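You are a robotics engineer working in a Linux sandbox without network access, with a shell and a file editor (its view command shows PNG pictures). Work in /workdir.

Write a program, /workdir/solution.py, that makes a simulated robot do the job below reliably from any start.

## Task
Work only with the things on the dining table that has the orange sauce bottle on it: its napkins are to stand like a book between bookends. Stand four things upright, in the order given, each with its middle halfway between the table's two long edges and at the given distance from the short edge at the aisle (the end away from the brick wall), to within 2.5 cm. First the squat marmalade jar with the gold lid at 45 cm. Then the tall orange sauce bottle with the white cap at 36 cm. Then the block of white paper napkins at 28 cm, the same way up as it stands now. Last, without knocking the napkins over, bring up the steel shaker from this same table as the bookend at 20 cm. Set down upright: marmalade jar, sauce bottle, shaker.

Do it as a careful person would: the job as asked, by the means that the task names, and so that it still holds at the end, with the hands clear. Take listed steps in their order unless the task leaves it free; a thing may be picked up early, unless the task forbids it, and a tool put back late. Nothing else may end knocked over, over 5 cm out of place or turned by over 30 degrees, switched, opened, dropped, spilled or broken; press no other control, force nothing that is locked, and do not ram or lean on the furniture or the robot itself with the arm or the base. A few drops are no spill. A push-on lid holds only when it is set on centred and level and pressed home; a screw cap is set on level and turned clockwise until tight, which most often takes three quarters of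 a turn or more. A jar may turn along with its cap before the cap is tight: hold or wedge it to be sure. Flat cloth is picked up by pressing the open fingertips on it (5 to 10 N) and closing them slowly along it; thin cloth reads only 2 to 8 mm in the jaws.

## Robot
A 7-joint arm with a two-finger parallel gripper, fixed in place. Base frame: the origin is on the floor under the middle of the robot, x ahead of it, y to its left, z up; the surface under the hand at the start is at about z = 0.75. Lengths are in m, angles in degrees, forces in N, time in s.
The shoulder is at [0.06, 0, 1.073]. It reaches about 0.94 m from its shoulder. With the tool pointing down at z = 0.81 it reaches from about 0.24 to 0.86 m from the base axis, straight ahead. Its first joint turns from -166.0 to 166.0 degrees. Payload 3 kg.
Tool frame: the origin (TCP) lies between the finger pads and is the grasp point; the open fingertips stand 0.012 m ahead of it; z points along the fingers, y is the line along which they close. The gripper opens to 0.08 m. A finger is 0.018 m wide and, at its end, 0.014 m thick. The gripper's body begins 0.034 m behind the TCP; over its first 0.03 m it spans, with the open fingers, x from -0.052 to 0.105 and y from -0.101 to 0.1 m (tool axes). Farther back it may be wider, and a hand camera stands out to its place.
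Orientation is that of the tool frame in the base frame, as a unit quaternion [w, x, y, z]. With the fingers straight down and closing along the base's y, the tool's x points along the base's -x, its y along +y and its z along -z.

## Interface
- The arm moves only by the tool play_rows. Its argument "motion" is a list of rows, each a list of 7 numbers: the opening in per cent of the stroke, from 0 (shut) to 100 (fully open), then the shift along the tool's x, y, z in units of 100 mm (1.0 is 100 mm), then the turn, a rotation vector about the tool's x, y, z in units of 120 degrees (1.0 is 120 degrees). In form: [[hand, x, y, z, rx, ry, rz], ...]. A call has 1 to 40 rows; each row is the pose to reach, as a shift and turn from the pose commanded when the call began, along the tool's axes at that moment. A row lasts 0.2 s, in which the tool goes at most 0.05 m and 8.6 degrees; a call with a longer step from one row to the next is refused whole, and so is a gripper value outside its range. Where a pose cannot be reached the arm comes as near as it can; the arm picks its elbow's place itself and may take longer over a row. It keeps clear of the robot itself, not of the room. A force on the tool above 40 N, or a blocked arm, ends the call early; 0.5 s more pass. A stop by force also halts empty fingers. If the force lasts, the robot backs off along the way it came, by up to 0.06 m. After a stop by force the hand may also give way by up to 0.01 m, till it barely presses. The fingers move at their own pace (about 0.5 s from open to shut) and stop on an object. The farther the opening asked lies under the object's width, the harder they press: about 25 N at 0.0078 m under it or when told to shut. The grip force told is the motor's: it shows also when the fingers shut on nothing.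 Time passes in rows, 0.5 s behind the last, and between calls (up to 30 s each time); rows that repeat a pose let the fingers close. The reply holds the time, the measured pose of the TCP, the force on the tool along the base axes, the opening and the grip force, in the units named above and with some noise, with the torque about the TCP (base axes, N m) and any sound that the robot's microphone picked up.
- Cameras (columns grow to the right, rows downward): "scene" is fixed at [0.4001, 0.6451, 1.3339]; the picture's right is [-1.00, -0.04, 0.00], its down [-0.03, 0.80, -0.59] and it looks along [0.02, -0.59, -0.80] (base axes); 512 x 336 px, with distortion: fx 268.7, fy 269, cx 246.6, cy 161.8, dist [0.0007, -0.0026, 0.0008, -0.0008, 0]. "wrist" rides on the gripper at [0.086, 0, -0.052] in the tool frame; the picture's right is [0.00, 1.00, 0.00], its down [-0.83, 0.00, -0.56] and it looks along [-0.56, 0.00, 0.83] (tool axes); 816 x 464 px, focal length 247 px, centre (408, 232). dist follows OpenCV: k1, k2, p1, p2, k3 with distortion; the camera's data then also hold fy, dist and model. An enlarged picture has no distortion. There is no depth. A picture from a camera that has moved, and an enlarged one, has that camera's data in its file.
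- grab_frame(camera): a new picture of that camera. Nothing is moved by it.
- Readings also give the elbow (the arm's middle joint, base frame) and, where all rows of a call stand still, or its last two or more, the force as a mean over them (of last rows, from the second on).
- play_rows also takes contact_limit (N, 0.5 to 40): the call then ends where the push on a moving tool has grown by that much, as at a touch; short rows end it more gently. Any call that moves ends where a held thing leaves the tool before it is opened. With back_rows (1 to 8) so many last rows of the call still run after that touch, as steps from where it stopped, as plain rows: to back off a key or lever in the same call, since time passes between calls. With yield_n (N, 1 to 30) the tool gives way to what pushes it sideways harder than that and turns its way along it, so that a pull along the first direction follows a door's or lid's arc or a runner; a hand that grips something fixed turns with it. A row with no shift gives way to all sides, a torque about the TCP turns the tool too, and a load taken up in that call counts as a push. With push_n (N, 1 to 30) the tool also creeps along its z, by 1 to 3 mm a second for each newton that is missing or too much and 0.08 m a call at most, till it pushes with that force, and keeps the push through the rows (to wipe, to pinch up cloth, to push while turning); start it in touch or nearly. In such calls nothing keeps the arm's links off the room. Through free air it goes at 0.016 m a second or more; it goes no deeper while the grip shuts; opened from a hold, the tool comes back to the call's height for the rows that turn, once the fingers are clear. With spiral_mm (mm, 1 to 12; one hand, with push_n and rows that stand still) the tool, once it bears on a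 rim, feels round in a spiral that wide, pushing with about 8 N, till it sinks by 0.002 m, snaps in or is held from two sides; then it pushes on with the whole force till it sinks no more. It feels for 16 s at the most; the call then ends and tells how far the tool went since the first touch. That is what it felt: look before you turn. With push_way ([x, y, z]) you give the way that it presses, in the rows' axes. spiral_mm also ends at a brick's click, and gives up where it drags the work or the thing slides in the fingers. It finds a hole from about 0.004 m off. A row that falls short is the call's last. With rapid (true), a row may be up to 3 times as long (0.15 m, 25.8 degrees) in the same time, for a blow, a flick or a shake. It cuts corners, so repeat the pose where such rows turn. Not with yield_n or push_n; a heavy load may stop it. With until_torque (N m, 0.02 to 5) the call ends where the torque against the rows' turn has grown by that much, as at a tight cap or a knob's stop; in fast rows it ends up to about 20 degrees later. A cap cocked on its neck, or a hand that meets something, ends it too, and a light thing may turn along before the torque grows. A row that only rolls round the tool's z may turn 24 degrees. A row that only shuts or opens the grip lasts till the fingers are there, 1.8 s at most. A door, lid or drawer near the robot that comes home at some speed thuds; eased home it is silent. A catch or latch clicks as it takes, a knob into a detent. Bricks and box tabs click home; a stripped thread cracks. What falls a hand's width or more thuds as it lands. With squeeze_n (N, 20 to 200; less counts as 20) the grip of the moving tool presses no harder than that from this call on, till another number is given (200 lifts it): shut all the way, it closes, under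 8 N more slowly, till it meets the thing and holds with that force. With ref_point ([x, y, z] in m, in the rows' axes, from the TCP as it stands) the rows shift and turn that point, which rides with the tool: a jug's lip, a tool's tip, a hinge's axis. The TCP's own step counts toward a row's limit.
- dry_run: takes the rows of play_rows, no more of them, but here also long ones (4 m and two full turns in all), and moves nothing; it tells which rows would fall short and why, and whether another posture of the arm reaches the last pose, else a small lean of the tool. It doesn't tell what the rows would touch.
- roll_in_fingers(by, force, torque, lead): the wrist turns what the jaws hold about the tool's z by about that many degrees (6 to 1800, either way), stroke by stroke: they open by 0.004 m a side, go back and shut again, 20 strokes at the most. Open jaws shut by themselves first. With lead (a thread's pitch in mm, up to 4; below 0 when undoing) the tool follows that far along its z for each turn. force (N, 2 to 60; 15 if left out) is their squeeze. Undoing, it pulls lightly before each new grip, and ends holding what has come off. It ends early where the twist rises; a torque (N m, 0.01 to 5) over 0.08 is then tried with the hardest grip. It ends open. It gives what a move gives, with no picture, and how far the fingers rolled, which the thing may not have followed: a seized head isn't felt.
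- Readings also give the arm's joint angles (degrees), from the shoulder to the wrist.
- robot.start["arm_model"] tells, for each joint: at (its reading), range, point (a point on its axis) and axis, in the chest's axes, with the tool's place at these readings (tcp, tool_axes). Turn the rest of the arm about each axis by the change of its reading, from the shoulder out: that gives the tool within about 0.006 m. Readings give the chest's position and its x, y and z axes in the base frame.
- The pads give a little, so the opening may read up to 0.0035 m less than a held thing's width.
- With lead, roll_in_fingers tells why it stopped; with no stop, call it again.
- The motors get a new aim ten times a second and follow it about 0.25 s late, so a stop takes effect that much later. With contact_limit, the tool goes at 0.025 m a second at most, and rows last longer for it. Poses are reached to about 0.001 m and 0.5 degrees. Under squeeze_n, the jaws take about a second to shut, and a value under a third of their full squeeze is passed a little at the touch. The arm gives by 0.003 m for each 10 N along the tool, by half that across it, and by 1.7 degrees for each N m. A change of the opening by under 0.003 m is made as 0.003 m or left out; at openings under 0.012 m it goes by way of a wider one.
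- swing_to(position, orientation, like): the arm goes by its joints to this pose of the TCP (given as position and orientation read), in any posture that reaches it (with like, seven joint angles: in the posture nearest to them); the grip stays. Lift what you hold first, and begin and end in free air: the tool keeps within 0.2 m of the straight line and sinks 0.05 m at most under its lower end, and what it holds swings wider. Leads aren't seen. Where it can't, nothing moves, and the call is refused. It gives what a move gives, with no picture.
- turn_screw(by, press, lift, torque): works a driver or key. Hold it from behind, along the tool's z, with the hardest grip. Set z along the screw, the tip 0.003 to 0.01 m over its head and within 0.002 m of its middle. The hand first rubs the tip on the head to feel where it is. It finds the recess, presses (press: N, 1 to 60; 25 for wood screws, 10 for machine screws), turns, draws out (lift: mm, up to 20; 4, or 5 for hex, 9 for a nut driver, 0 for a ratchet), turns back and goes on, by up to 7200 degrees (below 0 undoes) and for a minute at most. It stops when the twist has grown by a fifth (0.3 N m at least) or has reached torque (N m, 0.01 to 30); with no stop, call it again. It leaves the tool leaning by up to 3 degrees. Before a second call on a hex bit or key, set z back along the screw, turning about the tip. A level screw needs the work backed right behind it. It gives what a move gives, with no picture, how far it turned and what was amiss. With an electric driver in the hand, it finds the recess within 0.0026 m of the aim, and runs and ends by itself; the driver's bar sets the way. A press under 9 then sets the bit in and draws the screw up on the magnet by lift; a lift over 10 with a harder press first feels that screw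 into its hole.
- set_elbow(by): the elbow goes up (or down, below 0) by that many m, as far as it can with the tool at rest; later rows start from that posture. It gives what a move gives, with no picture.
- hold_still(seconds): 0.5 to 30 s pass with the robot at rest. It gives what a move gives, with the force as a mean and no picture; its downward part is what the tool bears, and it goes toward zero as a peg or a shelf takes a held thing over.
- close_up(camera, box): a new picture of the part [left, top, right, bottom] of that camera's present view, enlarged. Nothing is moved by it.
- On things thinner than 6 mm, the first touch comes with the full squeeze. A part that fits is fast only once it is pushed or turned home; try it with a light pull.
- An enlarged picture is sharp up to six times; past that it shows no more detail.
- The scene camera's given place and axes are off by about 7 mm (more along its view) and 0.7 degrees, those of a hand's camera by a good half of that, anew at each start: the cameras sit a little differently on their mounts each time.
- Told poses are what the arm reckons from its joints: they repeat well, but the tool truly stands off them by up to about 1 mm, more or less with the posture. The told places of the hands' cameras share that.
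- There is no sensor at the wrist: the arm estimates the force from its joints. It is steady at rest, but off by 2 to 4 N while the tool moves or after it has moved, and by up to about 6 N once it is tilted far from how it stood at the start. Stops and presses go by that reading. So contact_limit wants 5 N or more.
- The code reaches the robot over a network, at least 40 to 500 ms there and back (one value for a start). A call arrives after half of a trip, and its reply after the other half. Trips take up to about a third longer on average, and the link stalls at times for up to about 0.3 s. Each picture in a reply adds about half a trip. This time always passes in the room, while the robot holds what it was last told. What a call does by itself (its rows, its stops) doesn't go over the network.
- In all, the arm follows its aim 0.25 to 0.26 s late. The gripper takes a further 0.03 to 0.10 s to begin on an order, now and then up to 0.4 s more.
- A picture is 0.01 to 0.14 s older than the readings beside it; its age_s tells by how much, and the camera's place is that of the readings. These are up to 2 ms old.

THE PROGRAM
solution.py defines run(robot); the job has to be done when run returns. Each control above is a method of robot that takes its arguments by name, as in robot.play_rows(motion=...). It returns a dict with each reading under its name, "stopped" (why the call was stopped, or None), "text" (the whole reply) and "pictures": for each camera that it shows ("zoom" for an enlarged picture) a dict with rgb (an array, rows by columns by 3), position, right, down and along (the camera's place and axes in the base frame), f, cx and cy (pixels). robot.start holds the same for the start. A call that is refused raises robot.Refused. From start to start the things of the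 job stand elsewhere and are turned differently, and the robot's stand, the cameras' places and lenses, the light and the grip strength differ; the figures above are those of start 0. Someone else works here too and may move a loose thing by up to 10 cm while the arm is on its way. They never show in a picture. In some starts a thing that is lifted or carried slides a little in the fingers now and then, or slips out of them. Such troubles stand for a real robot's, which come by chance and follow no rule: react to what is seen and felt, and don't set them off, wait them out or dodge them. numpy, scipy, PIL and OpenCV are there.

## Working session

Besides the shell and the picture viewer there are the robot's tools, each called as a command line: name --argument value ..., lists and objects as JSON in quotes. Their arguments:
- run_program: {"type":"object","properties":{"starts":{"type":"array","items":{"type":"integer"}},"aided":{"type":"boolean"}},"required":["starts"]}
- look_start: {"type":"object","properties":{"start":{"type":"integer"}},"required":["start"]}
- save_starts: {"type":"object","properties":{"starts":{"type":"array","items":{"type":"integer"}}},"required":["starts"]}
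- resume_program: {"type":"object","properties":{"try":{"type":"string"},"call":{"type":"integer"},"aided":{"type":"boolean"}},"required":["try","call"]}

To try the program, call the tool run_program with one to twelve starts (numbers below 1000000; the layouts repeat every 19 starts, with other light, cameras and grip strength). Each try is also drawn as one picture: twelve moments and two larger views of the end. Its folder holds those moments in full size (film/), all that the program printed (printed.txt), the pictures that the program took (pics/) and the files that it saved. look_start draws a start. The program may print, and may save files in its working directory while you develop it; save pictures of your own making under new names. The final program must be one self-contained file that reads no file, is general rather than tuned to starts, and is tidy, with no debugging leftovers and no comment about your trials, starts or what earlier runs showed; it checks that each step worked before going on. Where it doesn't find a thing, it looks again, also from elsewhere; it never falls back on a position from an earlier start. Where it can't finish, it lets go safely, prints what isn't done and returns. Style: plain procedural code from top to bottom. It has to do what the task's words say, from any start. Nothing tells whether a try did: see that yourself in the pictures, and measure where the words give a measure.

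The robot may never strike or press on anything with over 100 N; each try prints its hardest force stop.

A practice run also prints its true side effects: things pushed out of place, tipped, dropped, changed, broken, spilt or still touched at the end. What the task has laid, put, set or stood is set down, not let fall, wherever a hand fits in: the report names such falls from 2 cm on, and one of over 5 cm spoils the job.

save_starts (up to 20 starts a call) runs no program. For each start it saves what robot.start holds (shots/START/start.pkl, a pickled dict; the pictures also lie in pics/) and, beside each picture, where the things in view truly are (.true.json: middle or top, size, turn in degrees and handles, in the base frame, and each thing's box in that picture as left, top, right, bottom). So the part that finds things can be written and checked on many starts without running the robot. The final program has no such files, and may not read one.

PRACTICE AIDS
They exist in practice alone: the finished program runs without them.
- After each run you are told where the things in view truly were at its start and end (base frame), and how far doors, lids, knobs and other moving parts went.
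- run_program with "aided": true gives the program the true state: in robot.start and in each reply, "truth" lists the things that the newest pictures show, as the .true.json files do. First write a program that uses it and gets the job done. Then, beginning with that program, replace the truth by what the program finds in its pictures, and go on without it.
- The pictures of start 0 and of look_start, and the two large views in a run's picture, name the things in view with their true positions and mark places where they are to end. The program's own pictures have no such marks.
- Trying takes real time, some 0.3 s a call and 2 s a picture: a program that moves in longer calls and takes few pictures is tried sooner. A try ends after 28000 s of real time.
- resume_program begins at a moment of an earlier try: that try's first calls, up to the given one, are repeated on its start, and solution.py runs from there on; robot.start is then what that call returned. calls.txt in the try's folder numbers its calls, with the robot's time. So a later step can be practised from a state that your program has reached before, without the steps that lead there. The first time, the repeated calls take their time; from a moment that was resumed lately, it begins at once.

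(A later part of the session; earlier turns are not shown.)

```bash
cd /workdir; cat dev/p_head.py dev/p_arm.py dev/p_plan.py
```

```text
"""Stand jar, sauce bottle, napkins and shaker in a row on the table's middle line."""
from collections import namedtuple
from itertools import permutations

import cv2
import numpy as np
from scipy.spatial.transform import Rotation

TABLE_Z, TABLE_LENGTH, TABLE_WIDTH = 0.75, 1.21, 0.697
GOALS = {"jar": 0.45, "bottle": 0.36, "napkins": 0.28, "shaker": 0.20}
CLOTH_HANG = 0.012
ROUND = ("jar", "shaker")
TALLEST_FIRST = ("bottle", "shaker", "napkins", "jar")
STROKE = 0.08
TRAVEL_HEIGHT = 0.33
HOVER = 0.07
CARRY = 0.03
OUTLOOKS = [(0.2, 0, 0.4, 180, 25), (0.28, -0.12, 0.4, 270, 25), (0.28, 0.12, 0.4, 90, 25)]
FURTHER_OUTLOOKS = [(0.12, -0.2, 0.36, 215, 10), (0.12, 0.2, 0.36, 145, 10), (0.33, 0, 0.36, 180, 10)]

# The room that a thing takes, as upright prisms: half length, half width, corner radius, top.
PRISMS = {
    "jar": [(0.036, 0.036, 0.036, 0.090), (0.031, 0.031, 0.031, 0.106)],
    "bottle": [(0.041, 0.027, 0.022, 0.135), (0.033, 0.024, 0.022, 0.160), (0.024, 0.024, 0.024, 0.210)],
    "napkins": [(0.0735, 0.0185, 0.0, 0.124)],
    "shaker": [(0.037, 0.037, 0.037, 0.060), (0.033, 0.033, 0.033, 0.134)],
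    "fallen jar": [(0.055, 0.036, 0.0, 0.072)],
    "fallen bottle": [(0.111, 0.042, 0.0, 0.054)],
    "fallen shaker": [(0.071, 0.037, 0.0, 0.074)],
    "fruit": [(0.075, 0.075, 0.075, 0.065)],
}
# How a thing is held: its top, how far its rim reaches from the TCP towards the hand, the lowest
# height for the TCP, the TCP's offset from its middle, its width in the jaws, the tool's tilts.
Hold = namedtuple("Hold", "top rim lowest offset width tilts")
HOLDS = {
    "jar": Hold(0.106, 0.031, 0.097, 0.0, 0.0605, (0, 15, 30, 40, 50, -15, -30)),
    "bottle": Hold(0.209, 0.020, 0.180, 0.0, 0.0395, (0, 15, 25, -15, -25)),
    "napkins": Hold(0.124, 0.0175, 0.100, 0.056, 0.032, (40, 50, 60)),
    "shaker": Hold(0.136, 0.018, 0.108, 0.0, 0.0635, (0, 15, 30, -15, -30)),
}
# For a fallen thing: how far its middle lies from its foot, and how high its axis lies.
LYING = {"jar": (0.052, 0.036), "bottle": (0.098, 0.026), "shaker": (0.065, 0.034)}

arm = {"mount_error": np.zeros(6)}
now = {}
table = {}
places = {}
stood = set()


class Trouble(Exception):
    """A step did not go as planned."""


def unit(degrees):
    a = np.radians(degrees)
    return np.stack([np.cos(a), np.sin(a)], -1)


def wrap(degrees, period=360):
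    return (degrees + period / 2) % period - period / 2


def on_table(along, across):
    """Base x, y of the point that lies so far from the aisle edge and so far left of the middle line."""
    x, y, yaw = table["pose"]
    return np.array([x, y]) + np.multiply.outer(along, unit(yaw)) + np.multiply.outer(across, unit(yaw + 90))


def table_coordinates(xy):
    x, y, yaw = table["pose"]
    offset = np.asarray(xy)[..., :2] - (x, y)
    return offset @ unit(yaw), offset @ unit(yaw + 90)


def inside_table(xy):
    """How far a point lies within the table's nearest edge."""
    along, across = table_coordinates(xy)
    return np.minimum(np.minimum(along, TABLE_LENGTH - along), TABLE_WIDTH / 2 - np.abs(across))


# ---------------------------------------------------------------- the arm
# A stance of the tool is x, y, height over the table, heading of its camera side, tilt towards that side.

def tool_frames(stances):
    stances = np.atleast_2d(stances)
    turn = Rotation.from_euler("ZY", stances[:, 3:5] * (1, -1), degrees=True).as_matrix()
    return stances[:, :3] + (0, 0, TABLE_Z), turn @ np.diag([1.0, -1, -1])


def heading_of(axes):
    return np.degrees(np.arctan2(axes[..., 0, 1], -axes[..., 1, 1]))


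def tool_now():
    w, x, y, z = now["orientation"]
    return np.array(now["position"]), Rotation.from_quat([x, y, z, w]).as_matrix()


def stance_now():
    position, axes = tool_now()
    return np.array([*(position - (0, 0, TABLE_Z)), heading_of(axes), np.degrees(np.arctan2(axes[2, 0], -axes[2, 2]))])


def read_arm(start):
    arm.update({key: np.array(start["arm_model"][key], float)
                for key in ("at", "range", "point", "axis", "tcp", "tool_axes")})
    arm["axis"] /= np.linalg.norm(arm["axis"], axis=1, keepdims=True)
    arm["chest"] = np.array(start["chest position"])
    now.update(start, opening=STROKE)
    position, axes = tool_now()
    arm["camera"] = (start["pictures"]["wrist"]["position"] - position) @ axes


def forward(joints):
    """Position and axes of the tool, and a point and the axis of each joint."""
    turn, shift = np.tile(np.eye(3), (len(joints), 1, 1)), arm["chest"]
    points, axes = [], []
    for j, (point, axis) in enumerate(zip(arm["point"], arm["axis"])):
        points.append(turn @ point + shift)
        axes.append(turn @ axis)
        turn = turn @ Rotation.from_rotvec(np.outer(joints[:, j] - arm["at"][j], axis), degrees=True).as_matrix()
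        shift = points[-1] - turn @ point
    return turn @ arm["tcp"] + shift, turn @ arm["tool_axes"].T, np.stack(points, 1), np.stack(axes, 1)


def postures(stances):
    """Elbow-up joint angles for each stance, and whether they reach it with room to spare."""
    position, axes = tool_frames(stances)
    wrist = position - 0.2 * axes[:, :, 2] - arm["chest"] - arm["point"][0]
    low, high = arm["range"][:, 0] + 6, arm["range"][:, 1] - 6
    low[3] = 45
    joints = np.tile([0.0, 10, 0, 110, 0, 60, 0], (len(position), 1))
    joints[:, 0] = np.degrees(np.arctan2(wrist[:, 1], wrist[:, 0]))
    joints[:, 6] = 135 - (heading_of(axes) - joints[:, 0] - 45) % 360
    for i in range(45):
        joints = np.clip(joints, low, high)
        at, turn, points, spins = forward(joints)
        error = np.hstack([position - at, 0.2 * Rotation.from_matrix(axes @ turn.transpose(0, 2, 1)).as_rotvec()])
        slopes = np.concatenate([np.cross(spins, at[:, None] - points), 0.2 * spins], 2)
        step = np.zeros_like(joints)
        step[:, 2] = -0.3 * np.radians(joints[:, 2]) * (i < 30)
        rest = error - np.einsum("nj,njk->nk", step, slopes)
        step += (slopes @ np.linalg.solve(slopes.transpose(0, 2, 1) @ slopes + 4e-4 * np.eye(6), rest[..., None]))[..., 0]
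        joints = joints + np.degrees(step) * 0.3 / np.maximum(0.3, np.abs(step).max(1, keepdims=True))
    return np.clip(joints, low, high), np.linalg.norm(error, axis=1) < 0.001


def follow(robot, stances, **options):
    """Play stances as rows. Returns why the arm stopped early, or None."""
    for first in range(0, len(stances), 38):
        position, axes = tool_now()
        targets, turns = tool_frames(stances[first:first + 38])
        rows = np.column_stack([np.full(len(targets), 100 * now["opening"] / STROKE), (targets - position) @ axes / 0.1,
                                Rotation.from_matrix(axes.T @ turns).as_rotvec(degrees=True) / 120]).tolist()
        now.update(robot.play_rows(motion=rows + rows[-1:], **options))
        if now["stopped"]:
            return now["stopped"]
    return None


def eased(path, speed):
    """Rows along a path of stances that start and end softly."""
    steps = np.diff(path, axis=0)
    seconds = np.maximum(np.linalg.norm(steps[:, :3], axis=1) / speed, np.linalg.norm(steps[:, 3:], axis=1) / 25)
    clock = np.concatenate([[0], np.cumsum(seconds + 1e-6)])
    count = int(clock[-1] / 0.2) + 4
    pace = np.minimum(np.minimum(np.arange(1, count + 1), np.arange(count, 0, -1)), 4)
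    moments = np.cumsum(pace) / pace.sum() * clock[-1]
    return np.column_stack([np.interp(moments, clock, column) for column in path.T])


def glide(robot, stance, speed=0.12, **options):
    start = stance_now()
    start[3] = stance[3] + wrap(start[3] - stance[3])
    return follow(robot, eased(np.array([start, stance]), speed), **options)


def raised(stance, by):
    return stance + np.array([0, 0, by, 0, 0])


def rise(robot):
    stance = stance_now()
    if stance[2] < TRAVEL_HEIGHT - 0.01:
        glide(robot, raised(stance, TRAVEL_HEIGHT - stance[2]))


def travel(robot, stance):
    """Bring the empty hand to a stance by way of the free air over the things."""
    rise(robot)
    above = raised(stance, max(0, TRAVEL_HEIGHT - stance[2]))
    position, axes = tool_frames(above)
    x, y, z, w = Rotation.from_matrix(axes[0]).as_quat().tolist()
    try:
        now.update(robot.swing_to(position=position[0].tolist(), orientation=[w, x, y, z],
                                  like=postures(above)[0][0].tolist()))
    except robot.Refused as refusal:
        raise Trouble(f"the arm cannot swing there ({refusal})")
    if now["stopped"]:
        raise Trouble(f"the arm was stopped on its way ({now['stopped']})")


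def set_fingers(robot, opening):
    now["opening"] = opening
    now.update(robot.play_rows(motion=[[100 * opening / STROKE, 0, 0, 0, 0, 0, 0]] * 3, squeeze_n=25))


# ---------------------------------------------------------------- planning

def block(xs, ys, zs, radius):
    return np.array([(x, y, z, radius) for x in xs for y in ys for z in zs])


def hand_balls(opening):
    """Balls (x, y, z, radius in the tool frame) that cover fingers, gripper, camera and flange."""
    sides = np.array([-1, 1])
    lens = arm["camera"]
    return np.vstack([
        block([0], sides * (opening / 2 + 0.005), [0.003], 0.011),
        block([0], sides * (opening / 2 + 0.013), [-0.012, -0.028], 0.014),
        block([-0.012, 0.012], np.linspace(-0.085, 0.085, 9), [-0.052, -0.082], 0.02),
        block([-0.036], [-0.012, 0.012], [-0.055, -0.085], 0.019),
        block([lens[0] + 0.008], [lens[1]], [lens[2] - 0.012], 0.028),
        block([0.055], [0], [-0.085], 0.02),
        block([0], [0.055], [-0.11], 0.028),
        block([0.04], [-0.04], [-0.14], 0.042),
        block([0], [0], [-0.13, -0.17, -0.21], 0.052)])


def gaps(balls, others):
    """The least distance from each set of balls to the things on the table."""
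    height = balls[..., 2] - TABLE_Z
    least = np.full(height.shape, np.inf)
    for name, (x, y, yaw) in others.items():
        offset = balls[..., :2] - (x, y)
        lengthwise, crosswise = np.abs(offset @ unit(yaw)), np.abs(offset @ unit(yaw + 90))
        for half_length, half_width, corner, top in PRISMS[name]:
            a, b = lengthwise - half_length + corner, crosswise - half_width + corner
            beside = np.hypot(np.maximum(a, 0), np.maximum(b, 0)) + np.minimum(np.maximum(a, b), 0) - corner
            over = height - top
            least = np.minimum(least, np.hypot(np.maximum(beside, 0), np.maximum(over, 0))
                               + np.minimum(np.maximum(beside, over), 0))
    return (least - balls[..., 3]).min(-1)


def hand_gaps(stances, opening, others):
    position, axes = tool_frames(stances)
    balls = np.tile(hand_balls(opening), (len(position), 1, 1))
    balls[..., :3] = position[:, None] + balls[..., :3] @ axes.transpose(0, 2, 1)
    return gaps(balls, others)


def forearm_gaps(joints, others):
    _, _, points, spins = forward(joints)
    elbow, wrist = points[:, 3], points[:, 5]
    centres = [wrist + k * spins[:, 5] for k in (-0.06, 0, 0.06)] + [wrist + k * (elbow - wrist) for k in (0.2, 0.4, 0.6)]
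    return gaps(np.concatenate([np.stack(centres, 1), np.full((len(joints), 6, 1), 0.07)], 2), others)


def thing_gaps(name, poses, lift, others):
    """The least distance from a thing at each of these poses (x, y, yaw) to the other things."""
    half_length, half_width, corner, _ = PRISMS[name][0]
    lengthwise = np.linspace(-1, 1, 7)[:, None] * (half_length - max(corner, 0.6 * half_width))
    balls = np.zeros((len(poses), 7, 4)) + (0, 0, TABLE_Z + lift + half_width / 2, half_width)
    balls[..., :2] = poses[:, None, :2] + lengthwise * unit(poses[:, None, 2])
    return gaps(balls, others)


def holding(name, poses, angle, tilt):
    """Stances that hold a thing at these poses, the tool's heading being its yaw plus angle."""
    hold = HOLDS[name]
    poses = np.atleast_2d(poses)
    heading = poses[:, 2] + angle
    tilt = np.broadcast_to(tilt, heading.shape)
    cos, sin = unit(np.abs(tilt)).T
    height = np.maximum(hold.lowest, hold.top - (0.028 - hold.rim * sin) / cos)
    return np.column_stack([poses[:, :2] - hold.offset * unit(heading), height, heading, tilt])


def release_opening(name):
    return min(STROKE, HOLDS[name].width + 0.026)


def rate(stances, opening, others):
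    """A cost for coming straight down to each stance (infinite if that can't be done), and the last joint's angle."""
    joints, reached = postures(stances)
    high_joints, high_reached = postures(np.column_stack([stances[:, :2], np.full(len(stances), TRAVEL_HEIGHT), stances[:, 3:]]))
    gap = np.minimum(hand_gaps(stances, opening, others), forearm_gaps(joints, others))
    cost = (200 * np.maximum(0, 0.035 - gap)) ** 2 + np.maximum(0, np.abs(joints[:, 6] + 45) - 120) / 15
    cost += np.maximum(0, 65 - joints[:, 3]) / 10 + np.abs(joints[:, 2]) / 10 + np.abs(joints[:, 4]) / 60
    fit = reached & high_reached & (np.abs(joints - high_joints).max(1) < 70) & (gap > 0.007)
    return np.where(fit, cost, np.inf), joints[:, 6]


def plan_carry(name, start, end, angle, tilt, others):
    """The shortest curve with room round it that takes a thing low over the table from start to end, or None."""
    t = np.linspace(0, 1, 30)[:, None]
    bows = [np.zeros(2)] + [length * unit(table["pose"][2] + way) for length in (0.1, 0.22, 0.36) for way in range(0, 360, 45)]
    curves = []
    for out in bows:
        for back in bows:
            poses = start + (end - start) * t * t * (3 - 2 * t)
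            poses[:, :2] += 3 * t * (1 - t) * ((1 - t) * out + t * back)
            if inside_table(poses).min() > min(0.06, inside_table(start) - 0.002):
                curves.append(poses)
    scored = []
    for poses in curves:
        length = np.linalg.norm(np.diff(poses[:, :2], axis=0), axis=1)
        gap = thing_gaps(name, poses, CARRY, others)
        scored.append((length.sum() + 4000 * length @ np.maximum(0, 0.04 - gap[1:]) ** 2, length, gap, poses))
    best, best_cost = None, np.inf
    for cost, length, gap, poses in sorted(scored, key=lambda entry: entry[0]):
        if cost >= best_cost:
            break
        stances = holding(name, poses, angle, tilt)
        gap = np.min([gap, hand_gaps(raised(stances, CARRY), HOLDS[name].width, others),
                      hand_gaps(stances, release_opening(name), others) + 0.007], axis=0)
        cost = length.sum() + 4000 * length @ np.maximum(0, 0.04 - gap[1:]) ** 2
        if cost < best_cost and gap.min() > min(0.01, gap[0] - 0.001, gap[-1] - 0.001):
            joints, reached = postures(stances)
            if reached.all() and np.abs(np.diff(joints, axis=0)).max() < 30 and forearm_gaps(joints, others).min() > 0.004:
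                best, best_cost = stances, cost
    return best


def others_than(name, things=places):
    return {other: pose for other, pose in things.items() if other != name}


def plan_move(name, target, things=places):
    """Choose how to hold a thing and how it is turned at the target. Returns angle, tilt and the end pose, or None."""
    start, others = things[name], others_than(name, things)
    square = wrap(table["pose"][2] + 90 - start[2], 180)
    angles = (0, 180) if name == "napkins" else range(0, 360, 15)
    turns = range(-90, 91, 15) if name in ROUND else (square, square - 180, square + 180)
    angle, tilt, turn = np.array([(a, b, c) for a in angles for b in HOLDS[name].tilts for c in turns], float).T
    ends = np.column_stack([np.tile(target, (len(turn), 1)), start[2] + turn])
    pick_cost, pick_joint = rate(holding(name, np.tile(start, (len(turn), 1)), angle, tilt), release_opening(name), others)
    put_cost, put_joint = rate(holding(name, ends, angle, tilt), release_opening(name), others)
    cost = pick_cost + put_cost + np.abs(turn) / 45 + np.abs(tilt) / 10 + (tilt < 0)
    if name == "bottle":
        cost += np.abs(wrap(angle - 90, 180)) / 15
    cost[(np.abs(put_joint - pick_joint + turn) > 120) | (thing_gaps(name, ends, 0, others) < 0.005)] = np.inf
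    for i in np.argsort(cost)[:12]:
        if np.isfinite(cost[i]) and plan_carry(name, start, ends[i], angle[i], tilt[i], others) is not None:
            return angle[i], tilt[i], ends[i]
    return None


def righting(name, pose, angle, tilt):
    """Stances that raise a fallen thing by its top, which swivels in the jaws, with its foot pressed lightly on the table."""
    middle, radius = LYING[name]
    height = max(HOLDS[name].lowest, HOLDS[name].top - 0.021)
    lean = np.linspace(90, 0, 19)
    cos, sin = unit(lean).T
    foot_edge = 2 * radius * np.minimum(1, 2 - lean / 45) - middle
    xy = pose[:2] + np.outer(foot_edge + height * sin - radius * cos, unit(pose[2]))
    press = 0.002 * cos + 0.25 * radius * sin * (1 - sin)
    return np.column_stack([xy, height * cos + radius * sin - press, np.tile([pose[2] + angle, tilt], (len(lean), 1))])


def plan_righting(name, things=places):
    """Choose how to hold a fallen thing so as to stand it up. Returns angle and tilt, or None."""
    shape, plans = "fallen " + name, [(180, 15), (180, 30), (0, 0), (0, -15)]
    costs = [rate(righting(name, things[shape], *plan), release_opening(name), others_than(shape, things))[0].sum() for plan in plans]
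    return plans[np.argmin(costs)] if np.isfinite(min(costs)) else None


def goal(name):
    return on_table(GOALS[name] - CLOTH_HANG, 0)


def plan_step(name, things=places):
    return plan_move(name, goal(name), things) if name in things else plan_righting(name, things)


def plan_room(name):
    """Choose a neighbour to set aside, alone or as the first of two, so that a thing can be moved. Returns it and its plan."""
    spots = on_table(*np.meshgrid(np.arange(0.09, 0.6, 0.06), (-0.26, -0.2, 0.2, 0.26))).reshape(-1, 2)
    poses = np.column_stack([spots, np.full(len(spots), table["pose"][2] + 90)])
    neighbours = [other for other in ("shaker", "bottle", "jar", "napkins") if other != name and other in places]
    for neighbour, *second in [*permutations(neighbours, 1), *permutations(neighbours, 2)]:
        rest = {other: pose for other, pose in others_than(neighbour).items() if other not in second}
        if plan_step(name, rest) is None:
            continue
        room = np.minimum(thing_gaps(neighbour, poses, 0, others_than(neighbour)), 0.12)
        for i in np.argsort(np.linalg.norm(spots - places[neighbour][:2], axis=1) - 4 * room)[:12]:
            plan = plan_move(neighbour, spots[i])
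            if plan is not None and plan_step(name, {**rest, neighbour: plan[2]}) is not None:
                return neighbour, plan
    raise Trouble(f"there is no safe way to move the {name}")
```

```bash
cd /workdir; cat dev/p_see.py dev/p_find.py
```

```text
# ---------------------------------------------------------------- seeing

def rings(*levels):
    """Corners of a convex part made of level ellipses, each given as height, half length and half width."""
    circle = unit(np.arange(0, 360, 12))
    return np.vstack([np.column_stack([circle * (level[1], level[-1]), np.full(len(circle), level[0])]) for level in levels])


def slab(half_length, half_width, *heights):
    return np.array([(x * half_length, y * half_width, z) for z in heights for x, y in ((-1, -1), (1, -1), (1, 1), (-1, 1))])


def fallen(parts, middle, radius):
    """The parts of a thing that lies on its side, showing its label, with its top pointing along its yaw."""
    return [(colour.replace("orange", "labelled"), corners[:, [2, 0, 1]] + (-middle, 0, radius)) for colour, corners in parts]


SHAPES = {
    "jar": [("gold", rings((0.093, 0.0301), (0.106, 0.029))),
            ("labelled", rings((0.001, 0.0315), (0.01, 0.0365), (0.071, 0.0345), (0.08, 0.031)))],
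    "bottle": [("white", rings((0.1815, 0.0203), (0.205, 0.0195))),
               ("orange", rings((0.145, 0.034, 0.022), (0.182, 0.015, 0.017))),
               ("orange", rings((0.085, 0.04, 0.027), (0.11, 0.042, 0.027), (0.13, 0.04, 0.026), (0.145, 0.034, 0.022))),
               ("orange", rings((0.002, 0.04, 0.025), (0.013, 0.042, 0.027), (0.085, 0.0375, 0.0265)))],
    "napkins": [("white", slab(0.0735, 0.0185, 0.124)), ("grey", slab(0.0735, 0.0185, 0.0, 0.124))],
    "shaker": [("black", rings((0.1075, 0.031), (0.126, 0.0302), (0.132, 0.0215), (0.136, 0.004))),
               ("grey", rings((0.001, 0.0345), (0.026, 0.036), (0.09, 0.024), (0.108, 0.022)))],
}
SHAPES["held napkins"] = [(colour, corners * (1, 0.87, 1)) for colour, corners in SHAPES["napkins"]]
SHAPES.update({"fallen " + name: fallen(SHAPES[name], *LYING[name]) for name in LYING})


def placed(points, pose):
    """Points of a thing in the base frame. A pose is x, y, yaw and, for a thing in the air, its lift."""
    xy = pose[:2] + points[..., :1] * unit(pose[2]) + points[..., 1:2] * unit(pose[2] + 90)
    return np.concatenate([xy, points[..., 2:] + TABLE_Z + sum(pose[3:])], -1)


def project(view, points, error=None):
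    """Pixels of points, allowing for the way the hand's camera sits on its mount."""
    local = (points - view["position"]) @ np.array([view["right"], view["down"], view["along"]]).T
    if view["on_hand"]:
        error = arm["mount_error"] if error is None else error
        local = local @ Rotation.from_rotvec(error[3:]).as_matrix().T + error[:3]
    return view["f"] * local[..., :2] / np.maximum(local[..., 2:], 1e-3) + (view["cx"] - 0.5, view["cy"] - 0.5)


def sample(image, pixels):
    """An image's values at these pixels, zero outside it."""
    flat = np.asarray(pixels, np.float32).reshape(-1, 2)
    padded = np.zeros((len(flat) // 1024 + 1, 1024, 2), np.float32)
    padded.reshape(-1, 2)[:len(flat)] = np.clip(flat, -9, 9999)
    values = cv2.remap(image, padded, None, cv2.INTER_LINEAR)
    return values.reshape(-1, *image.shape[2:])[:len(flat)].reshape(pixels.shape[:-1] + image.shape[2:])


def ramp(values, low, high):
    return np.clip((values - low) / (high - low), 0, 1)


def make_view(picture, on_hand):
    """A picture with the part that the gripper hides, its colours against the cloth's, and its edges."""
    view = dict(picture, on_hand=on_hand)
    clear = np.zeros(picture["rgb"].shape[:2], np.uint8)
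    clear[3:-3, 3:-3] = 1
    if on_hand:
        position, axes = tool_now()
        inner = now["grip_width"] / 2
        tip = [(0.012, inner, inner + 0.013), (-0.009, inner, inner + 0.016)]
        root = [(-0.008, inner + 0.005, inner + 0.016), (-0.036, inner + 0.008, inner + 0.028)]
        solids = [[(x, side * y, z) for x in (-0.010, 0.010) for z, *ys in part for y in ys] for side in (-1, 1) for part in (tip, root)]
        solids.append([(x, y, z) for x in (-0.02, 0.02) for y in (-0.1, 0.1) for z in (-0.035, -0.06)])
        for solid in solids:
            hull = cv2.convexHull(project(view, position + np.array(solid) @ axes.T).astype(np.int32))
            cv2.fillConvexPoly(clear, hull, 0)
        clear = cv2.erode(clear, np.ones((11, 11), np.uint8))
    view["clear"] = clear.astype(np.float32)
    tones = np.log(cv2.GaussianBlur(picture["rgb"].astype(np.float32), (0, 0), 0.7) + 15)
    if "pose" in table:
        spots = on_table(*np.meshgrid(np.linspace(0.03, 0.8, 60), np.linspace(-0.32, 0.32, 50))).reshape(-1, 2)
        pixels = project(view, np.column_stack([spots, np.full(len(spots), TABLE_Z)]))
        tones -= np.median(sample(tones, pixels)[sample(view["clear"], pixels) > 0.99], axis=0)
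    view["tones"] = tones
    across, down = cv2.Sobel(tones, -1, 1, 0, scale=1 / 8), cv2.Sobel(tones, -1, 0, 1, scale=1 / 8)
    xx, yy, xy = (cv2.GaussianBlur(product.mean(2), (0, 0), 0.8) for product in (across ** 2, down ** 2, across * down))
    view["edges"] = [np.maximum(0, cos * (xx - yy) + 2 * sin * xy) * view["clear"] / (xx + yy + 0.009 ** 2)
                     for cos, sin in unit(np.arange(8) * 45).tolist()]
    view["spread"] = {}
    red, green, blue = tones.transpose(2, 0, 1)
    warm, hue = red - blue, (red - green) / np.maximum(red - blue, 0.05)
    pale = ramp(np.ptp(tones, axis=2), 0.45, 0.25)
    colours = {"orange": ramp(warm, 0.45, 0.75) * ramp(hue, 0.3, 0.42),
               "gold": ramp(warm + 0.25 * ramp(red, -0.15, 0), 0.3, 0.55) * ramp(hue, 0.45, 0.33),
               "black": ramp(red, -0.5, -0.95) * ramp(warm, 0.6, 0.35),
               "white": pale * ramp(green, -0.75, -0.45),
               "grey": pale * ramp(green, -1.2, -0.8)}
    colours["labelled"] = np.maximum(ramp(warm, 0.45, 0.75), 0.5 * colours["white"])
    view["colours"] = {name: (amount * view["clear"]).astype(np.float32) for name, amount in colours.items()}
    return view


def look(robot):
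    return make_view(robot.grab_frame(camera="wrist")["pictures"]["wrist"], True)


def silhouettes(name, pose, view):
    """For each part of a thing: its colour, the corners on its outline, their pixels, its distance."""
    found = []
    for colour, corners in SHAPES[name]:
        points = placed(corners, pose)
        pixels = project(view, points)
        order = cv2.convexHull(pixels.astype(np.float32), returnPoints=False)[:, 0]
        found.append((colour, corners[order], pixels[order], np.linalg.norm(points.mean(0) - view["position"])))
    return found


def covered(pixels, hull, margin):
    sides = np.roll(hull, -1, 0) - hull
    outward = sides[:, ::-1] * (1, -1) / (np.linalg.norm(sides, axis=1, keepdims=True) + 1e-9)
    return ((pixels @ outward.T - (hull * outward).sum(1)).max(1) < margin) & (len(hull) > 2)


def outline(name, pose, view, others=None):
    """Points of a thing (in its own frame) that show as edges, their normals in the picture, and coloured spots."""
    parts = silhouettes(name, pose, view)
    screens = [part for other, place in (others or {}).items() if other in SHAPES for part in silhouettes(other, place, view)]
    points, normals, spots = [], [], []
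    for index, (colour, corners, hull, distance) in enumerate(parts):
        sides = np.roll(hull, -1, 0) - hull
        ends = np.cumsum(np.linalg.norm(np.roll(corners, -1, 0) - corners, axis=1))
        marks = np.interp((np.arange(40) + 0.5) / 40 * ends[-1], [0, *ends], np.arange(len(ends) + 1))
        side = marks.astype(int) % len(ends)
        rim = corners[side] + (np.roll(corners, -1, 0) - corners)[side] * (marks - side)[:, None]
        inner = rim[::2] * 0.7 + corners.mean(0) * 0.3
        rim_pixels, inner_pixels = project(view, placed(rim, pose)), project(view, placed(inner, pose))
        shown, inner_shown = np.ones(len(rim), bool), np.ones(len(inner), bool)
        for k, (other_colour, _, other_hull, other_distance) in enumerate(parts + screens):
            if k != index and (other_distance < distance or k < len(parts) and other_colour == colour):
                shown &= ~covered(rim_pixels, other_hull, 1.0)
                inner_shown &= ~covered(inner_pixels, other_hull, 0.0) | (other_colour == colour and k < len(parts))
        points.append(rim[shown])
        normals.append((sides[side, ::-1] * (1, -1) / (np.linalg.norm(sides[side], axis=1, keepdims=True) + 1e-9))[shown])
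        spots.append((colour, inner[inner_shown]))
    return np.vstack(points), np.vstack(normals), spots



def shown(name, pose, view, others):
    """The share of a thing's outline that a view should show."""
    points = outline(name, pose, view, others)[0]
    return sample(view["clear"], project(view, placed(points, pose))).sum() / len(outline(name, pose, view)[0])


def spread_edges(view, radius):
    """For each of eight directions, the strongest edge within so many pixels."""
    if radius not in view["spread"]:
        disc = cv2.getStructuringElement(cv2.MORPH_ELLIPSE, (2 * radius + 1,) * 2)
        view["spread"][radius] = np.array([cv2.dilate(edges, disc) * view["clear"] for edges in view["edges"]])
    return view["spread"][radius]


def match(name, pose, views, shifts=np.zeros((1, 3)), slack=0.001, others=None):
    """How well the views show a thing's edges and colours (0 to 1) at a pose, for each shift of that pose."""
    edge, edge_count, colour, colour_count = np.zeros((4, len(shifts)))
    for view in views:
        points, normals, spots = outline(name, pose, view, others)
        rows, columns = view["clear"].shape
        distance = np.linalg.norm(placed(SHAPES[name][0][1].mean(0), pose) - view["position"])
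        edges = spread_edges(view, min(12, int(slack * view["f"] / distance + 1)))
        x, y = np.moveaxis(np.clip(project(view, placed(points, pose) + shifts[:, None]) + 0.5, 0, (columns - 1, rows - 1)).astype(int), -1, 0)
        direction = np.round(np.arctan2(normals[:, 1], normals[:, 0]) * 8 / np.pi).astype(int) % 8
        edge += edges[direction, y, x].sum(1)
        edge_count += view["clear"][y, x].sum(1)
        for shade, inner in spots:
            pixels = project(view, placed(inner, pose) + shifts[:, None])
            colour += sample(view["colours"][shade], pixels).sum(1)
            colour_count += sample(view["clear"], pixels).sum(1)
    return edge / np.maximum(edge_count, 30) * ramp(colour / np.maximum(colour_count, 10), 0.15, 0.7)


def table_outline():
    """Points on the aisle edge and the long edges in the table's frame, and the way out across each."""
    along, across = np.linspace(0.03, 0.8, 60), np.linspace(-0.31, 0.31, 60)
    points = [(0, v, 0) for v in across] + [(u, side * TABLE_WIDTH / 2, 0) for side in (-1, 1) for u in along]
    return np.array(points), np.repeat([(-1.0, 0, 0), (0, -1, 0), (0, 1, 0)], 60, axis=0)


def edge_marks(name, pose, view, reach, others):
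    """Outline points of a thing, with the line in the picture on which each one's edge is found, and a weight."""
    if name == "table":
        points, outward = table_outline()
        sides = project(view, placed(points + 0.002 * outward[:, [1, 0, 2]] * (-1, 1, 0), pose)) - project(view, placed(points, pose))
        normals = sides[:, ::-1] * (1, -1) / np.linalg.norm(sides, axis=1, keepdims=True)
    else:
        points, normals, _ = outline(name, pose, view, others)
    pixels = project(view, placed(points, pose))
    scale = view["f"] / np.linalg.norm(placed(points, pose) - view["position"], axis=1)
    steps = np.linspace(-1, 1, 41) * (2 + reach * scale[:, None])
    line = pixels[:, None] + steps[..., None] * normals[:, None]
    jump = sum(sample(view["tones"], line + normals[:, None] + k * normals[:, None, ::-1] * (1, -1))
               - sample(view["tones"], line - normals[:, None] + k * normals[:, None, ::-1] * (1, -1)) for k in (-1, 0, 1))
    jump = np.linalg.norm(jump, axis=2) / 3
    peak = (jump >= np.roll(jump, 1, 1)) & (jump >= np.roll(jump, -1, 1))
    peak[:, [0, -1]] = False
    best = np.argmax(peak * jump ** (2 if name == "table" else 0.5) * np.exp(-np.linspace(-1, 1, 41) ** 2), axis=1)
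    each = np.arange(len(points))
    weight = peak[each, best] * ramp(jump[each, best], 0.02, 0.12) * (sample(view["clear"], line).min(1) > 0.99)
    keep = weight > 0
    weight /= np.hypot(0.5, 0.0006 * scale)
    return points[keep], normals[keep], (line[each, best] * normals).sum(1)[keep], weight[keep]


def refine(poses, views, reaches=(0.006, 0.003, 0.002), calibrate=False):
    """Fit the things' outlines to the edges in the views; with calibrate also the hand camera's error."""
    names = list(poses)
    nudge = np.diag([0.001, 0.001, 1])
    count = 3 * len(names) + 6 * calibrate
    spread = np.array([0.0022, 0.0022, 0.004, 0.004, 0.004, 0.004])
    for reach in reaches:
        slopes, misses = [], []
        for i, name in enumerate(names):
            for view in views:
                points, normals, found, weight = edge_marks(name, poses[name], view, reach, others_than(name, {**places, **poses}))

                def miss(pose=poses[name], error=arm["mount_error"]):
                    return weight * ((project(view, placed(points, pose), error) * normals).sum(1) - found)

                misses.append(miss())
                slopes.append(np.zeros((len(points), count)))
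                for k in range(3):
                    slopes[-1][:, 3 * i + k] = miss(pose=poses[name] + nudge[k]) - misses[-1]
                for k in range(6 * calibrate):
                    slopes[-1][:, k - 6] = miss(error=arm["mount_error"] + 0.001 * np.eye(6)[k]) - misses[-1]
        slopes, misses = np.vstack(slopes), np.concatenate(misses)
        stiffness, pull, change = np.full(count, 0.01), np.zeros(count), np.zeros(count)
        if calibrate:
            stiffness[-6:], pull[-6:] = (0.001 / spread) ** 2, 0.001 * arm["mount_error"] / spread ** 2
        for softness in (16, 8, 4, 2, 1, 1, 1, 1):
            trusted = slopes / (1 + (misses + slopes @ change) ** 2 / softness)[:, None]
            change = -np.linalg.solve(trusted.T @ slopes + np.diag(stiffness), trusted.T @ misses + pull)
        if calibrate:
            arm["mount_error"] = arm["mount_error"] + 0.001 * change[-6:]
        poses = {name: poses[name] + change[3 * i:3 * i + 3] @ nudge * (1, 1, name not in ROUND) for i, name in enumerate(names)}
    return poses


def candidates(name, views, poses, span, step):
    """For each of these poses the best match within a span round it, the best first."""
    ticks = np.arange(-span, span + step / 2, step)
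    shifts = np.array([(x, y, 0) for x in ticks for y in ticks])
    found = []
    for pose in poses:
        scores = match(name, pose, views, shifts, 0.7 * step) * (inside_table(pose + shifts) > 0.01)
        scores = cv2.GaussianBlur(scores.reshape(len(ticks), -1), (3, 3), 0.7)
        found.append((scores.max(), pose + shifts[scores.argmax()]))
    return [pose for _, pose in sorted(found, key=lambda entry: -entry[0])]


def search_near(name, views, pose, span):
    """The best fit of a thing within a span round a pose. Returns its pose and how well it matches."""
    others = others_than(name)
    turns = [0] if name in ROUND else [-14, -7, 0, 7, 14]
    starts = candidates(name, views, [pose + (0, 0, turn) for turn in turns], span, 0.003)[:3] + [pose]
    fits = [refine({name: start}, views)[name] for start in starts]
    return max(((fit, match(name, fit, views, others=others)[0]) for fit in fits), key=lambda entry: entry[1])


def search_table(name, views):
    centres = on_table(*np.meshgrid(np.arange(0.08, 0.75, 0.15), np.arange(-0.3, 0.31, 0.15))).reshape(-1, 2)
    yaws = [0] if name in ROUND else {"bottle": range(0, 180, 30), "napkins": range(0, 180, 9)}.get(name, range(0, 360, 12))
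    poses = [np.array([*centre, table["pose"][2] + yaw]) for centre in centres for yaw in yaws]
    starts = candidates(name, views, poses, 0.075, 0.0075)[:5]
    return max((search_near(name, views, start, 0.021) for start in starts), key=lambda entry: entry[1])


def find_table(views):
    """Place a pale rectangle of the table's size, with something orange on it, in the views. Returns its match."""
    cell = 0.01
    ticks = np.arange(-1.8, 1.8, cell)
    length, width = round(TABLE_LENGTH / cell), round(TABLE_WIDTH / cell)
    best = (-np.inf,)
    for yaw in np.arange(-90, 90, 1.5):
        points = placed(np.dstack([*np.meshgrid(ticks + 0.6, ticks), np.zeros((len(ticks),) * 2)]), np.array([0, 0, yaw]))
        rising, orange, brick = np.zeros((2,) + points.shape[:2], np.float32), 0, 0
        for view in views:
            pixels = project(view, points)
            seen, tones = sample(view["clear"], pixels), sample(view["tones"], pixels)
            pale = tones.min(2) - np.ptp(tones, axis=2)
            for axis in (0, 1):
                step = np.clip(np.roll(pale, -1, axis) - np.roll(pale, 1, axis), -0.3, 0.3)
                rising[axis] += step * np.roll(seen, -1, axis) * np.roll(seen, 1, axis)
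            orange = orange + sample(view["colours"]["orange"], pixels)
            brick = brick + seen * (tones[..., 0] - tones[..., 1] > 0.25)
        long_edges, short_edges = cv2.blur(rising[0], (length, 1)) * length, cv2.blur(rising[1], (1, width)) * width
        score = (np.roll(long_edges, width // 2, 0) - np.roll(long_edges, -(width // 2), 0)
                 + np.roll(short_edges, length // 2, 1) - np.roll(short_edges, -(length // 2), 1))
        score *= cv2.blur(orange, (length, width)) * length * width > 20
        row, column = np.unravel_index(score.argmax(), score.shape)
        if score[row, column] > best[0]:
            ends = cv2.blur(brick.astype(np.float32), (21, width))[row, np.clip([column - length // 2 - 12, column + length // 2 + 12], 0, len(ticks) - 1)]
            best = (score[row, column], points[row, column, :2], yaw, ends)
    score, middle, yaw, (brick_before, brick_behind) = best
    if brick_before - brick_behind - 0.1 * np.sign(middle @ unit(yaw)) > 0:
        yaw += 180
    table["pose"] = np.array([*(middle - TABLE_LENGTH / 2 * unit(yaw)), yaw])
    return score



def locate_fruit(views):
    """Note where the box of yellow fruit is, so as to keep clear of it."""
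    spots = on_table(*np.meshgrid(np.arange(0.02, 0.8, 0.005), np.arange(-0.34, 0.34, 0.005)))
    points = np.dstack([spots, np.full(spots.shape[:2], TABLE_Z + 0.03)])
    yellow, seen = 0, 0
    for view in views:
        free = view["clear"].copy()
        for name, pose in others_than("fruit").items():
            for _, _, hull, _ in silhouettes(name, pose, view):
                cv2.fillConvexPoly(free, np.clip(hull, -9999, 9999).astype(np.int32), 0)
        pixels = project(view, points)
        yellow, seen = yellow + sample(free * view["colours"]["gold"], pixels), seen + sample(free, pixels)
    share = cv2.blur(yellow / np.maximum(seen, 2), (19, 19))
    if share.max() > 0.15:
        places["fruit"] = np.array([*spots.reshape(-1, 2)[share.argmax()], 0])


def locate(name, views):
    """Look for a thing all over the table, standing or fallen, and note where it is."""
    for shape in (name, "fallen " + name):
        places.pop(shape, None)
    for shape in (name, "fallen " + name):
        if shape in SHAPES:
            pose, score = search_table(shape, views)
            if score > 0.6:
                places[shape] = pose
                return True
    return False


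def sag(name, pose, view):
    """How far a held thing is seen to hang below this pose, infinite if it isn't seen there."""
    drops = np.arange(-0.004, 0.04, 0.002)
    shape = "held " + name if "held " + name in SHAPES else name
    scores = np.array([match(shape, pose - (0, 0, 0, drop), [view])[0] for drop in drops])
    return np.average(drops, weights=np.maximum(0, scores - 0.9 * scores.max())) if scores.max() > 0.35 else np.inf
```

```bash
cd /workdir; cat dev/p_main.py; cat dev/p_debug.py
```

```text
# ---------------------------------------------------------------- the job

def look_from(robot, outlooks):
    """Pictures from those outlooks (along, across, height, heading, tilt over the table) that the arm reaches."""
    views = []
    for along, across, height, heading, tilt in outlooks:
        stance = np.array([*on_table(along, across), height, table["pose"][2] + heading, tilt])
        if postures(stance)[1][0]:
            travel(robot, stance)
            views.append(look(robot))
    if not views:
        raise Trouble("the table is out of reach")
    return views


def survey(robot):
    """Measure the table and the hand camera's error, and find all the things anew."""
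    views = look_from(robot, OUTLOOKS)
    rough = refine({"table": table["pose"]}, views, (0.06, 0.04, 0.025))
    table["pose"] = refine(rough, views, (0.015, 0.01, 0.008), calibrate=True)["table"]
    places.clear()
    missing = [name for name in TALLEST_FIRST if not locate(name, views)]
    if missing:
        more = look_from(robot, FURTHER_OUTLOOKS)
        missing = [name for name in missing if not any(locate(name, some) for some in (views + more, more, views))]
        views += more
    if missing:
        raise Trouble(f"the {missing[0]} cannot be found")
    poses = refine({"table": table["pose"], **places}, views, (0.008, 0.005, 0.003, 0.002), calibrate=True)
    table["pose"] = poses.pop("table")
    places.update(poses)
    locate_fruit(views)


def first_survey(robot):
    """Find the table with the sauce bottle and the things on it, looking round farther as long as that fails."""
    views = [make_view(picture, camera == "wrist") for camera, picture in robot.start["pictures"].items()]
    x, y, _, heading, _ = stance_now()
    for turn in (0, 90, -90, 180):
        try:
            table.clear()
            arm["mount_error"] = np.zeros(6)
            travel(robot, np.array([x, y, 0.42, heading + turn, 15]))
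            views.append(look(robot))
            find_table(views)
            survey(robot)
            return
        except Trouble as trouble:
            print(f"Looking again: {trouble}.")
    raise Trouble("the table with the four things on it cannot be found")


def check_others(name, view, wary):
    """Make sure that the other things are in their places, as far as this view shows them."""
    for other in GOALS:
        if wary and other != name and other in places and shown(other, places[other], view, others_than(other)) > 0.55:
            if match(other, places[other], [view], slack=0.002, others=others_than(other))[0] < 0.45:
                raise Trouble(f"the {other} is not where it was")


def observe(robot, name, wary):
    """Correct a thing's place by a look from where the hand is. Returns how far off it was."""
    view = look(robot)
    pose, score = search_near(name, [view], places[name], 0.09)
    shift = np.linalg.norm((pose - places[name]) * (1, 1, 0.001))
    if score < (0.4 if shift < 0.005 else 0.65):
        raise Trouble(f"the {name} is not where it was")
    places[name] = pose
    check_others(name, view, wary)
    return shift


def grips(name):
    return now["grip_force"] > 2 and abs(now["grip_width"] - HOLDS[name].width) < 0.003


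def in_jaws(name, angle, level):
    """The pose, with its lift, of a thing that was gripped with the TCP at this level and has not slid."""
    x, y, height, heading, _ = stance_now()
    return np.array([*((x, y) + HOLDS[name].offset * unit(heading)), heading - angle, height - level])


def carry(robot, name, angle, path, wary):
    """Lift the gripped thing and take it along the path in short legs. Returns whether it arrived firm in the jaws."""
    level = path[0, 2]
    usual = np.clip(sag(name, in_jaws(name, angle, level), look(robot)), -0.004, 0.008)
    stopped = glide(robot, raised(path[0], CARRY), 0.025)
    rows = eased(raised(path, CARRY), 0.025)
    for leg in np.array_split(rows, len(rows) // 6 + 1):
        if stopped or not grips(name):
            return False
        view = look(robot)
        places[name] = in_jaws(name, angle, level)
        if sag(name, places[name], view) > usual + 0.011:
            return False
        check_others(name, view, wary)
        stopped = follow(robot, leg, contact_limit=7)
    return not stopped and grips(name)


def set_down(robot, name, angle, level):
    """Lower the held thing till it stands. Returns whether it stayed in the jaws that long."""
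    for limit in (6, 9):
        if not grips(name):
            return False
        stance = stance_now()
        glide(robot, raised(stance, level - 0.004 - stance[2]), 0.012, contact_limit=limit)
        pose = in_jaws(name, angle, level)
        if pose[3] < 0.004 or pose[3] - sag(name, pose, look(robot)) < 0.006:
            break
    return grips(name)


def let_go(robot):
    """Open the fingers where they are and draw them up, clear of what they held."""
    if now["opening"] < STROKE:
        if now["grip_force"] < 2:
            glide(robot, raised(stance_now(), 0.02), 0.05)
        set_fingers(robot, min(STROKE, now["grip_width"] + 0.026))
    if stance_now()[2] < TRAVEL_HEIGHT - 0.01:
        glide(robot, raised(stance_now(), HOVER), 0.06)
    set_fingers(robot, STROKE)


def approach(robot, shape, stance, wary):
    """Bring the hand over a thing, looking twice on the way. Returns whether the thing is still where it was."""
    travel(robot, stance)
    if observe(robot, shape, wary) > 0.01:
        return False
    if glide(robot, raised(stance, HOVER)):
        raise Trouble(f"the hand met something over the {shape}")
    return observe(robot, shape, wary) <= 0.01


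def take(robot, name, shape, stance):
    """Come down round a thing and grip it."""
    now["opening"] = release_opening(name)
    if glide(robot, raised(stance, HOVER)) or glide(robot, stance, 0.025, contact_limit=7):
        raise Trouble(f"the fingers met something on their way round the {shape}")
    if match(shape, places[shape], [look(robot)], slack=0.002)[0] < 0.45:
        raise Trouble(f"the {shape} is not between the fingers")
    set_fingers(robot, HOLDS[name].width - 0.005)
    if not grips(name):
        raise Trouble(f"the jaws missed the {shape}")
    stood.discard(name)


def move(robot, name, plan, wary):
    """Take a thing to where the plan ends. Returns early, with its place up to date, if that has to be planned anew."""
    angle, tilt, end = plan
    if not approach(robot, name, holding(name, places[name], angle, tilt)[0], wary):
        return
    path = plan_carry(name, places[name], end, angle, tilt, others_than(name))
    if path is None:
        return
    take(robot, name, name, path[0])
    try:
        if not carry(robot, name, angle, path, wary):
            print(f"Carrying the {name} is broken off.")
    finally:
        gently = set_down(robot, name, angle, path[0, 2])
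    places[name] = in_jaws(name, angle, path[0, 2])[:3]
    let_go(robot)
    observe(robot, name, wary)
    if gently and off_goal(name) < 0.007:
        stood.add(name)


def stand_up(robot, name, plan, wary):
    """Tip a fallen thing upright where it lies; lay it back if it meets something on the way."""
    shape = "fallen " + name
    print(f"The {name} has fallen over.")
    if not approach(robot, shape, righting(name, places[shape], *plan)[0], wary):
        return
    path = righting(name, places[shape], *plan)
    take(robot, name, shape, path[0])
    follow(robot, eased(path, 0.02), contact_limit=30)
    reached = np.linalg.norm((path - stance_now())[:, :3], axis=1).argmin()
    if grips(name) and 0 < reached < len(path) - 3:
        follow(robot, eased(path[reached::-1], 0.02), contact_limit=30)
    let_go(robot)
    survey(robot)


def off_goal(name):
    """How far a thing is from its goal, each degree that the napkins stand askew counting as a millimetre."""
    askew = 0.001 * wrap(places[name][2] - table["pose"][2] - 90, 180) * (name == "napkins")
    return np.linalg.norm([*(places[name][:2] - goal(name)), askew])


def done(name):
    return name in stood and name in places and off_goal(name) < 0.013


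def arrange(robot):
    """Bring the first thing that is not yet in place there, over and over, till a fresh survey finds all in place."""
    made_way_for, troubles, stale = {}, 0, False
    for _ in range(50):
        try:
            if stale:
                survey(robot)
            waiting = [name for name in GOALS if not done(name) and (name not in made_way_for or done(made_way_for[name]))]
            if stale and not waiting:
                return
            stale = not waiting
            if waiting:
                name = min(waiting, key=lambda thing: thing in places)
                plan = plan_step(name)
                if plan is None:
                    neighbour, plan = plan_room(name)
                    if name in places:
                        made_way_for[neighbour] = name
                    name = neighbour
                step = move if name in places else stand_up
                step(robot, name, plan, troubles < 4)
        except Trouble as trouble:
            troubles, stale = troubles + 1, True
            if troubles > 8:
                raise
            print(f"Looking again: {trouble}.")
            let_go(robot)
    raise Trouble("too many attempts")


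def run(robot):
    read_arm(robot.start)
    try:
        first_survey(robot)
        arrange(robot)
    except (Trouble, robot.Refused) as trouble:
        print(f"Giving up: {trouble}.")
        let_go(robot)
    rise(robot)
    for name in GOALS:
        if done(name):
            along, across = table_coordinates(places[name])
            print(f"Done: {name} at {100 * (along + CLOTH_HANG):.1f} cm, {100 * abs(across):.1f} cm off the middle line.")
        else:
            print(f"Not done: {name} at {100 * GOALS[name]:.0f} cm.")


# ---- development logging
import pickle, sys, time
LOG = []; OUT = []
NAMES = {"orange marmalade jar": "jar", "burger sauce bottle": "bottle", "paper napkins": "napkins", "oregano shaker": "shaker", "fruit box": "fruit"}
TRUTH = {}
def _note(*a): OUT.append('%5.0f ' % now.get('time', 0) + ' '.join(str(x) for x in a))
def print(*a): _note('PRINT', *a, '#%d' % (len(LOG) - 1))
def _st(): return {k: now[k] for k in ("position", "orientation", "grip_width", "time")}
def _truth(r):
    for t in r.get('truth') or []:
        if t['name'] in NAMES: TRUTH[NAMES[t['name']]] = t
def _tr(name):
    t = TRUTH.get(name)
    if not t: return ''
    s = stance_now()
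    return '| true foot %.0f tilt %d off %s' % (1000 * (t['foot_top_z'][0] - .75), t['tilt'], (1000 * (np.array(t['centre'][:2]) - s[:2] - HOLDS[name].offset * unit(s[3]))).round())
class _Robot:
    def __init__(self, robot): self.robot = robot; self.n = 0
    def __getattr__(self, key):
        value = getattr(self.robot, key)
        if key in ('start', 'Refused'): return value
        def call(**kw):
            r = value(**kw); self.n += 1; _truth(r)
            if key == 'grab_frame':
                tag = '/'.join(sys._getframe(k).f_code.co_name for k in (2, 3))
                LOG.append((tag, _st(), r['pictures'][kw['camera']], r.get('truth') or [], self.n))
            elif r['stopped']: _note('  call', self.n, 'STOP', r['stopped'][:60], r['contact_force'], 'h %.3f w %.4f' % (r['position'][2] - .75, r['grip_width']))
            return r
        return call
def _wrap(name, tell):
    inner = globals()[name]
    def outer(*a, **k):
        r = inner(*a, **k); tell(r, *a, **k); return r
    globals()[name] = outer
def _err(n, p):
    t = TRUTH.get(n.split()[-1])
    return '' if not t else 'err %s' % (1000 * (p[:2] - t['centre'][:2])).round()
_wrap('sag', lambda r, name, pose, view: _note('   clr', len(LOG) - 1, name, 'sag %.0f lift %.0f w %.1f g %.0f' % (1000 * r, 1000 * pose[3], 1000 * now['grip_width'], now['grip_force']), now['contact_force'], _tr(name)))
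_wrap('observe', lambda r, robot, name, wary: _note('  obs', len(LOG) - 1, 'c%d' % robot.n, name, 'shift %.0f' % (1000 * r), _err(name, places[name]), np.round(table_coordinates(places[name]), 3)))
_wrap('search_table', lambda r, name, *a: _note('  search', name, '%.2f' % r[1], _err(name, r[0])))
_wrap('search_near', lambda r, name, views, pose, *a: r[1] < 0.7 and len(views) == 1 and _note('  near', len(LOG) - 1, name, '%.2f' % r[1], _err(name, r[0])))
_wrap('locate_fruit', lambda r, *a: _note('  fruit', 'fruit' in places and (np.round(table_coordinates(places['fruit']), 3), _err('fruit', places['fruit'])), 'table', table['pose'].round(4), 'mount', (1000 * arm['mount_error']).round(1)))
_wrap('find_table', lambda r, *a: _note('table %.0f' % r, table['pose'].round(3)))
_move = move
def move(robot, name, plan, wary):
    _note('MOVE', name, 'hd %.0f tilt %.0f' % ((places[name][2] + plan[0] - table['pose'][2]) % 360, plan[1]), np.round(table_coordinates(places[name]), 3), '->', np.round(table_coordinates(plan[2]), 3))
    _move(robot, name, plan, wary)
_stand_up = stand_up
def stand_up(robot, name, plan, wary):
    _note('STANDUP', name, plan, np.round(table_coordinates(places['fallen ' + name]), 3), places['fallen ' + name][2] - table['pose'][2], TRUTH.get(name))
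    _stand_up(robot, name, plan, wary)
_run = run
def run(robot):
    np.set_printoptions(suppress=True, linewidth=200)
    now.update(robot.start); _truth(robot.start)
    for c in robot.start['pictures']: LOG.append(("start " + c, _st(), robot.start["pictures"][c], robot.start.get("truth") or [], 0))
    try: _run(_Robot(robot))
    finally:
        for l in LOG: l[2]['rgb'] = cv2.imencode('.png', l[2]['rgb'])[1]
        pickle.dump(LOG, open('log.pkl', 'wb')); open('out.txt', 'w').write('\n'.join(OUT) + '\n')
```

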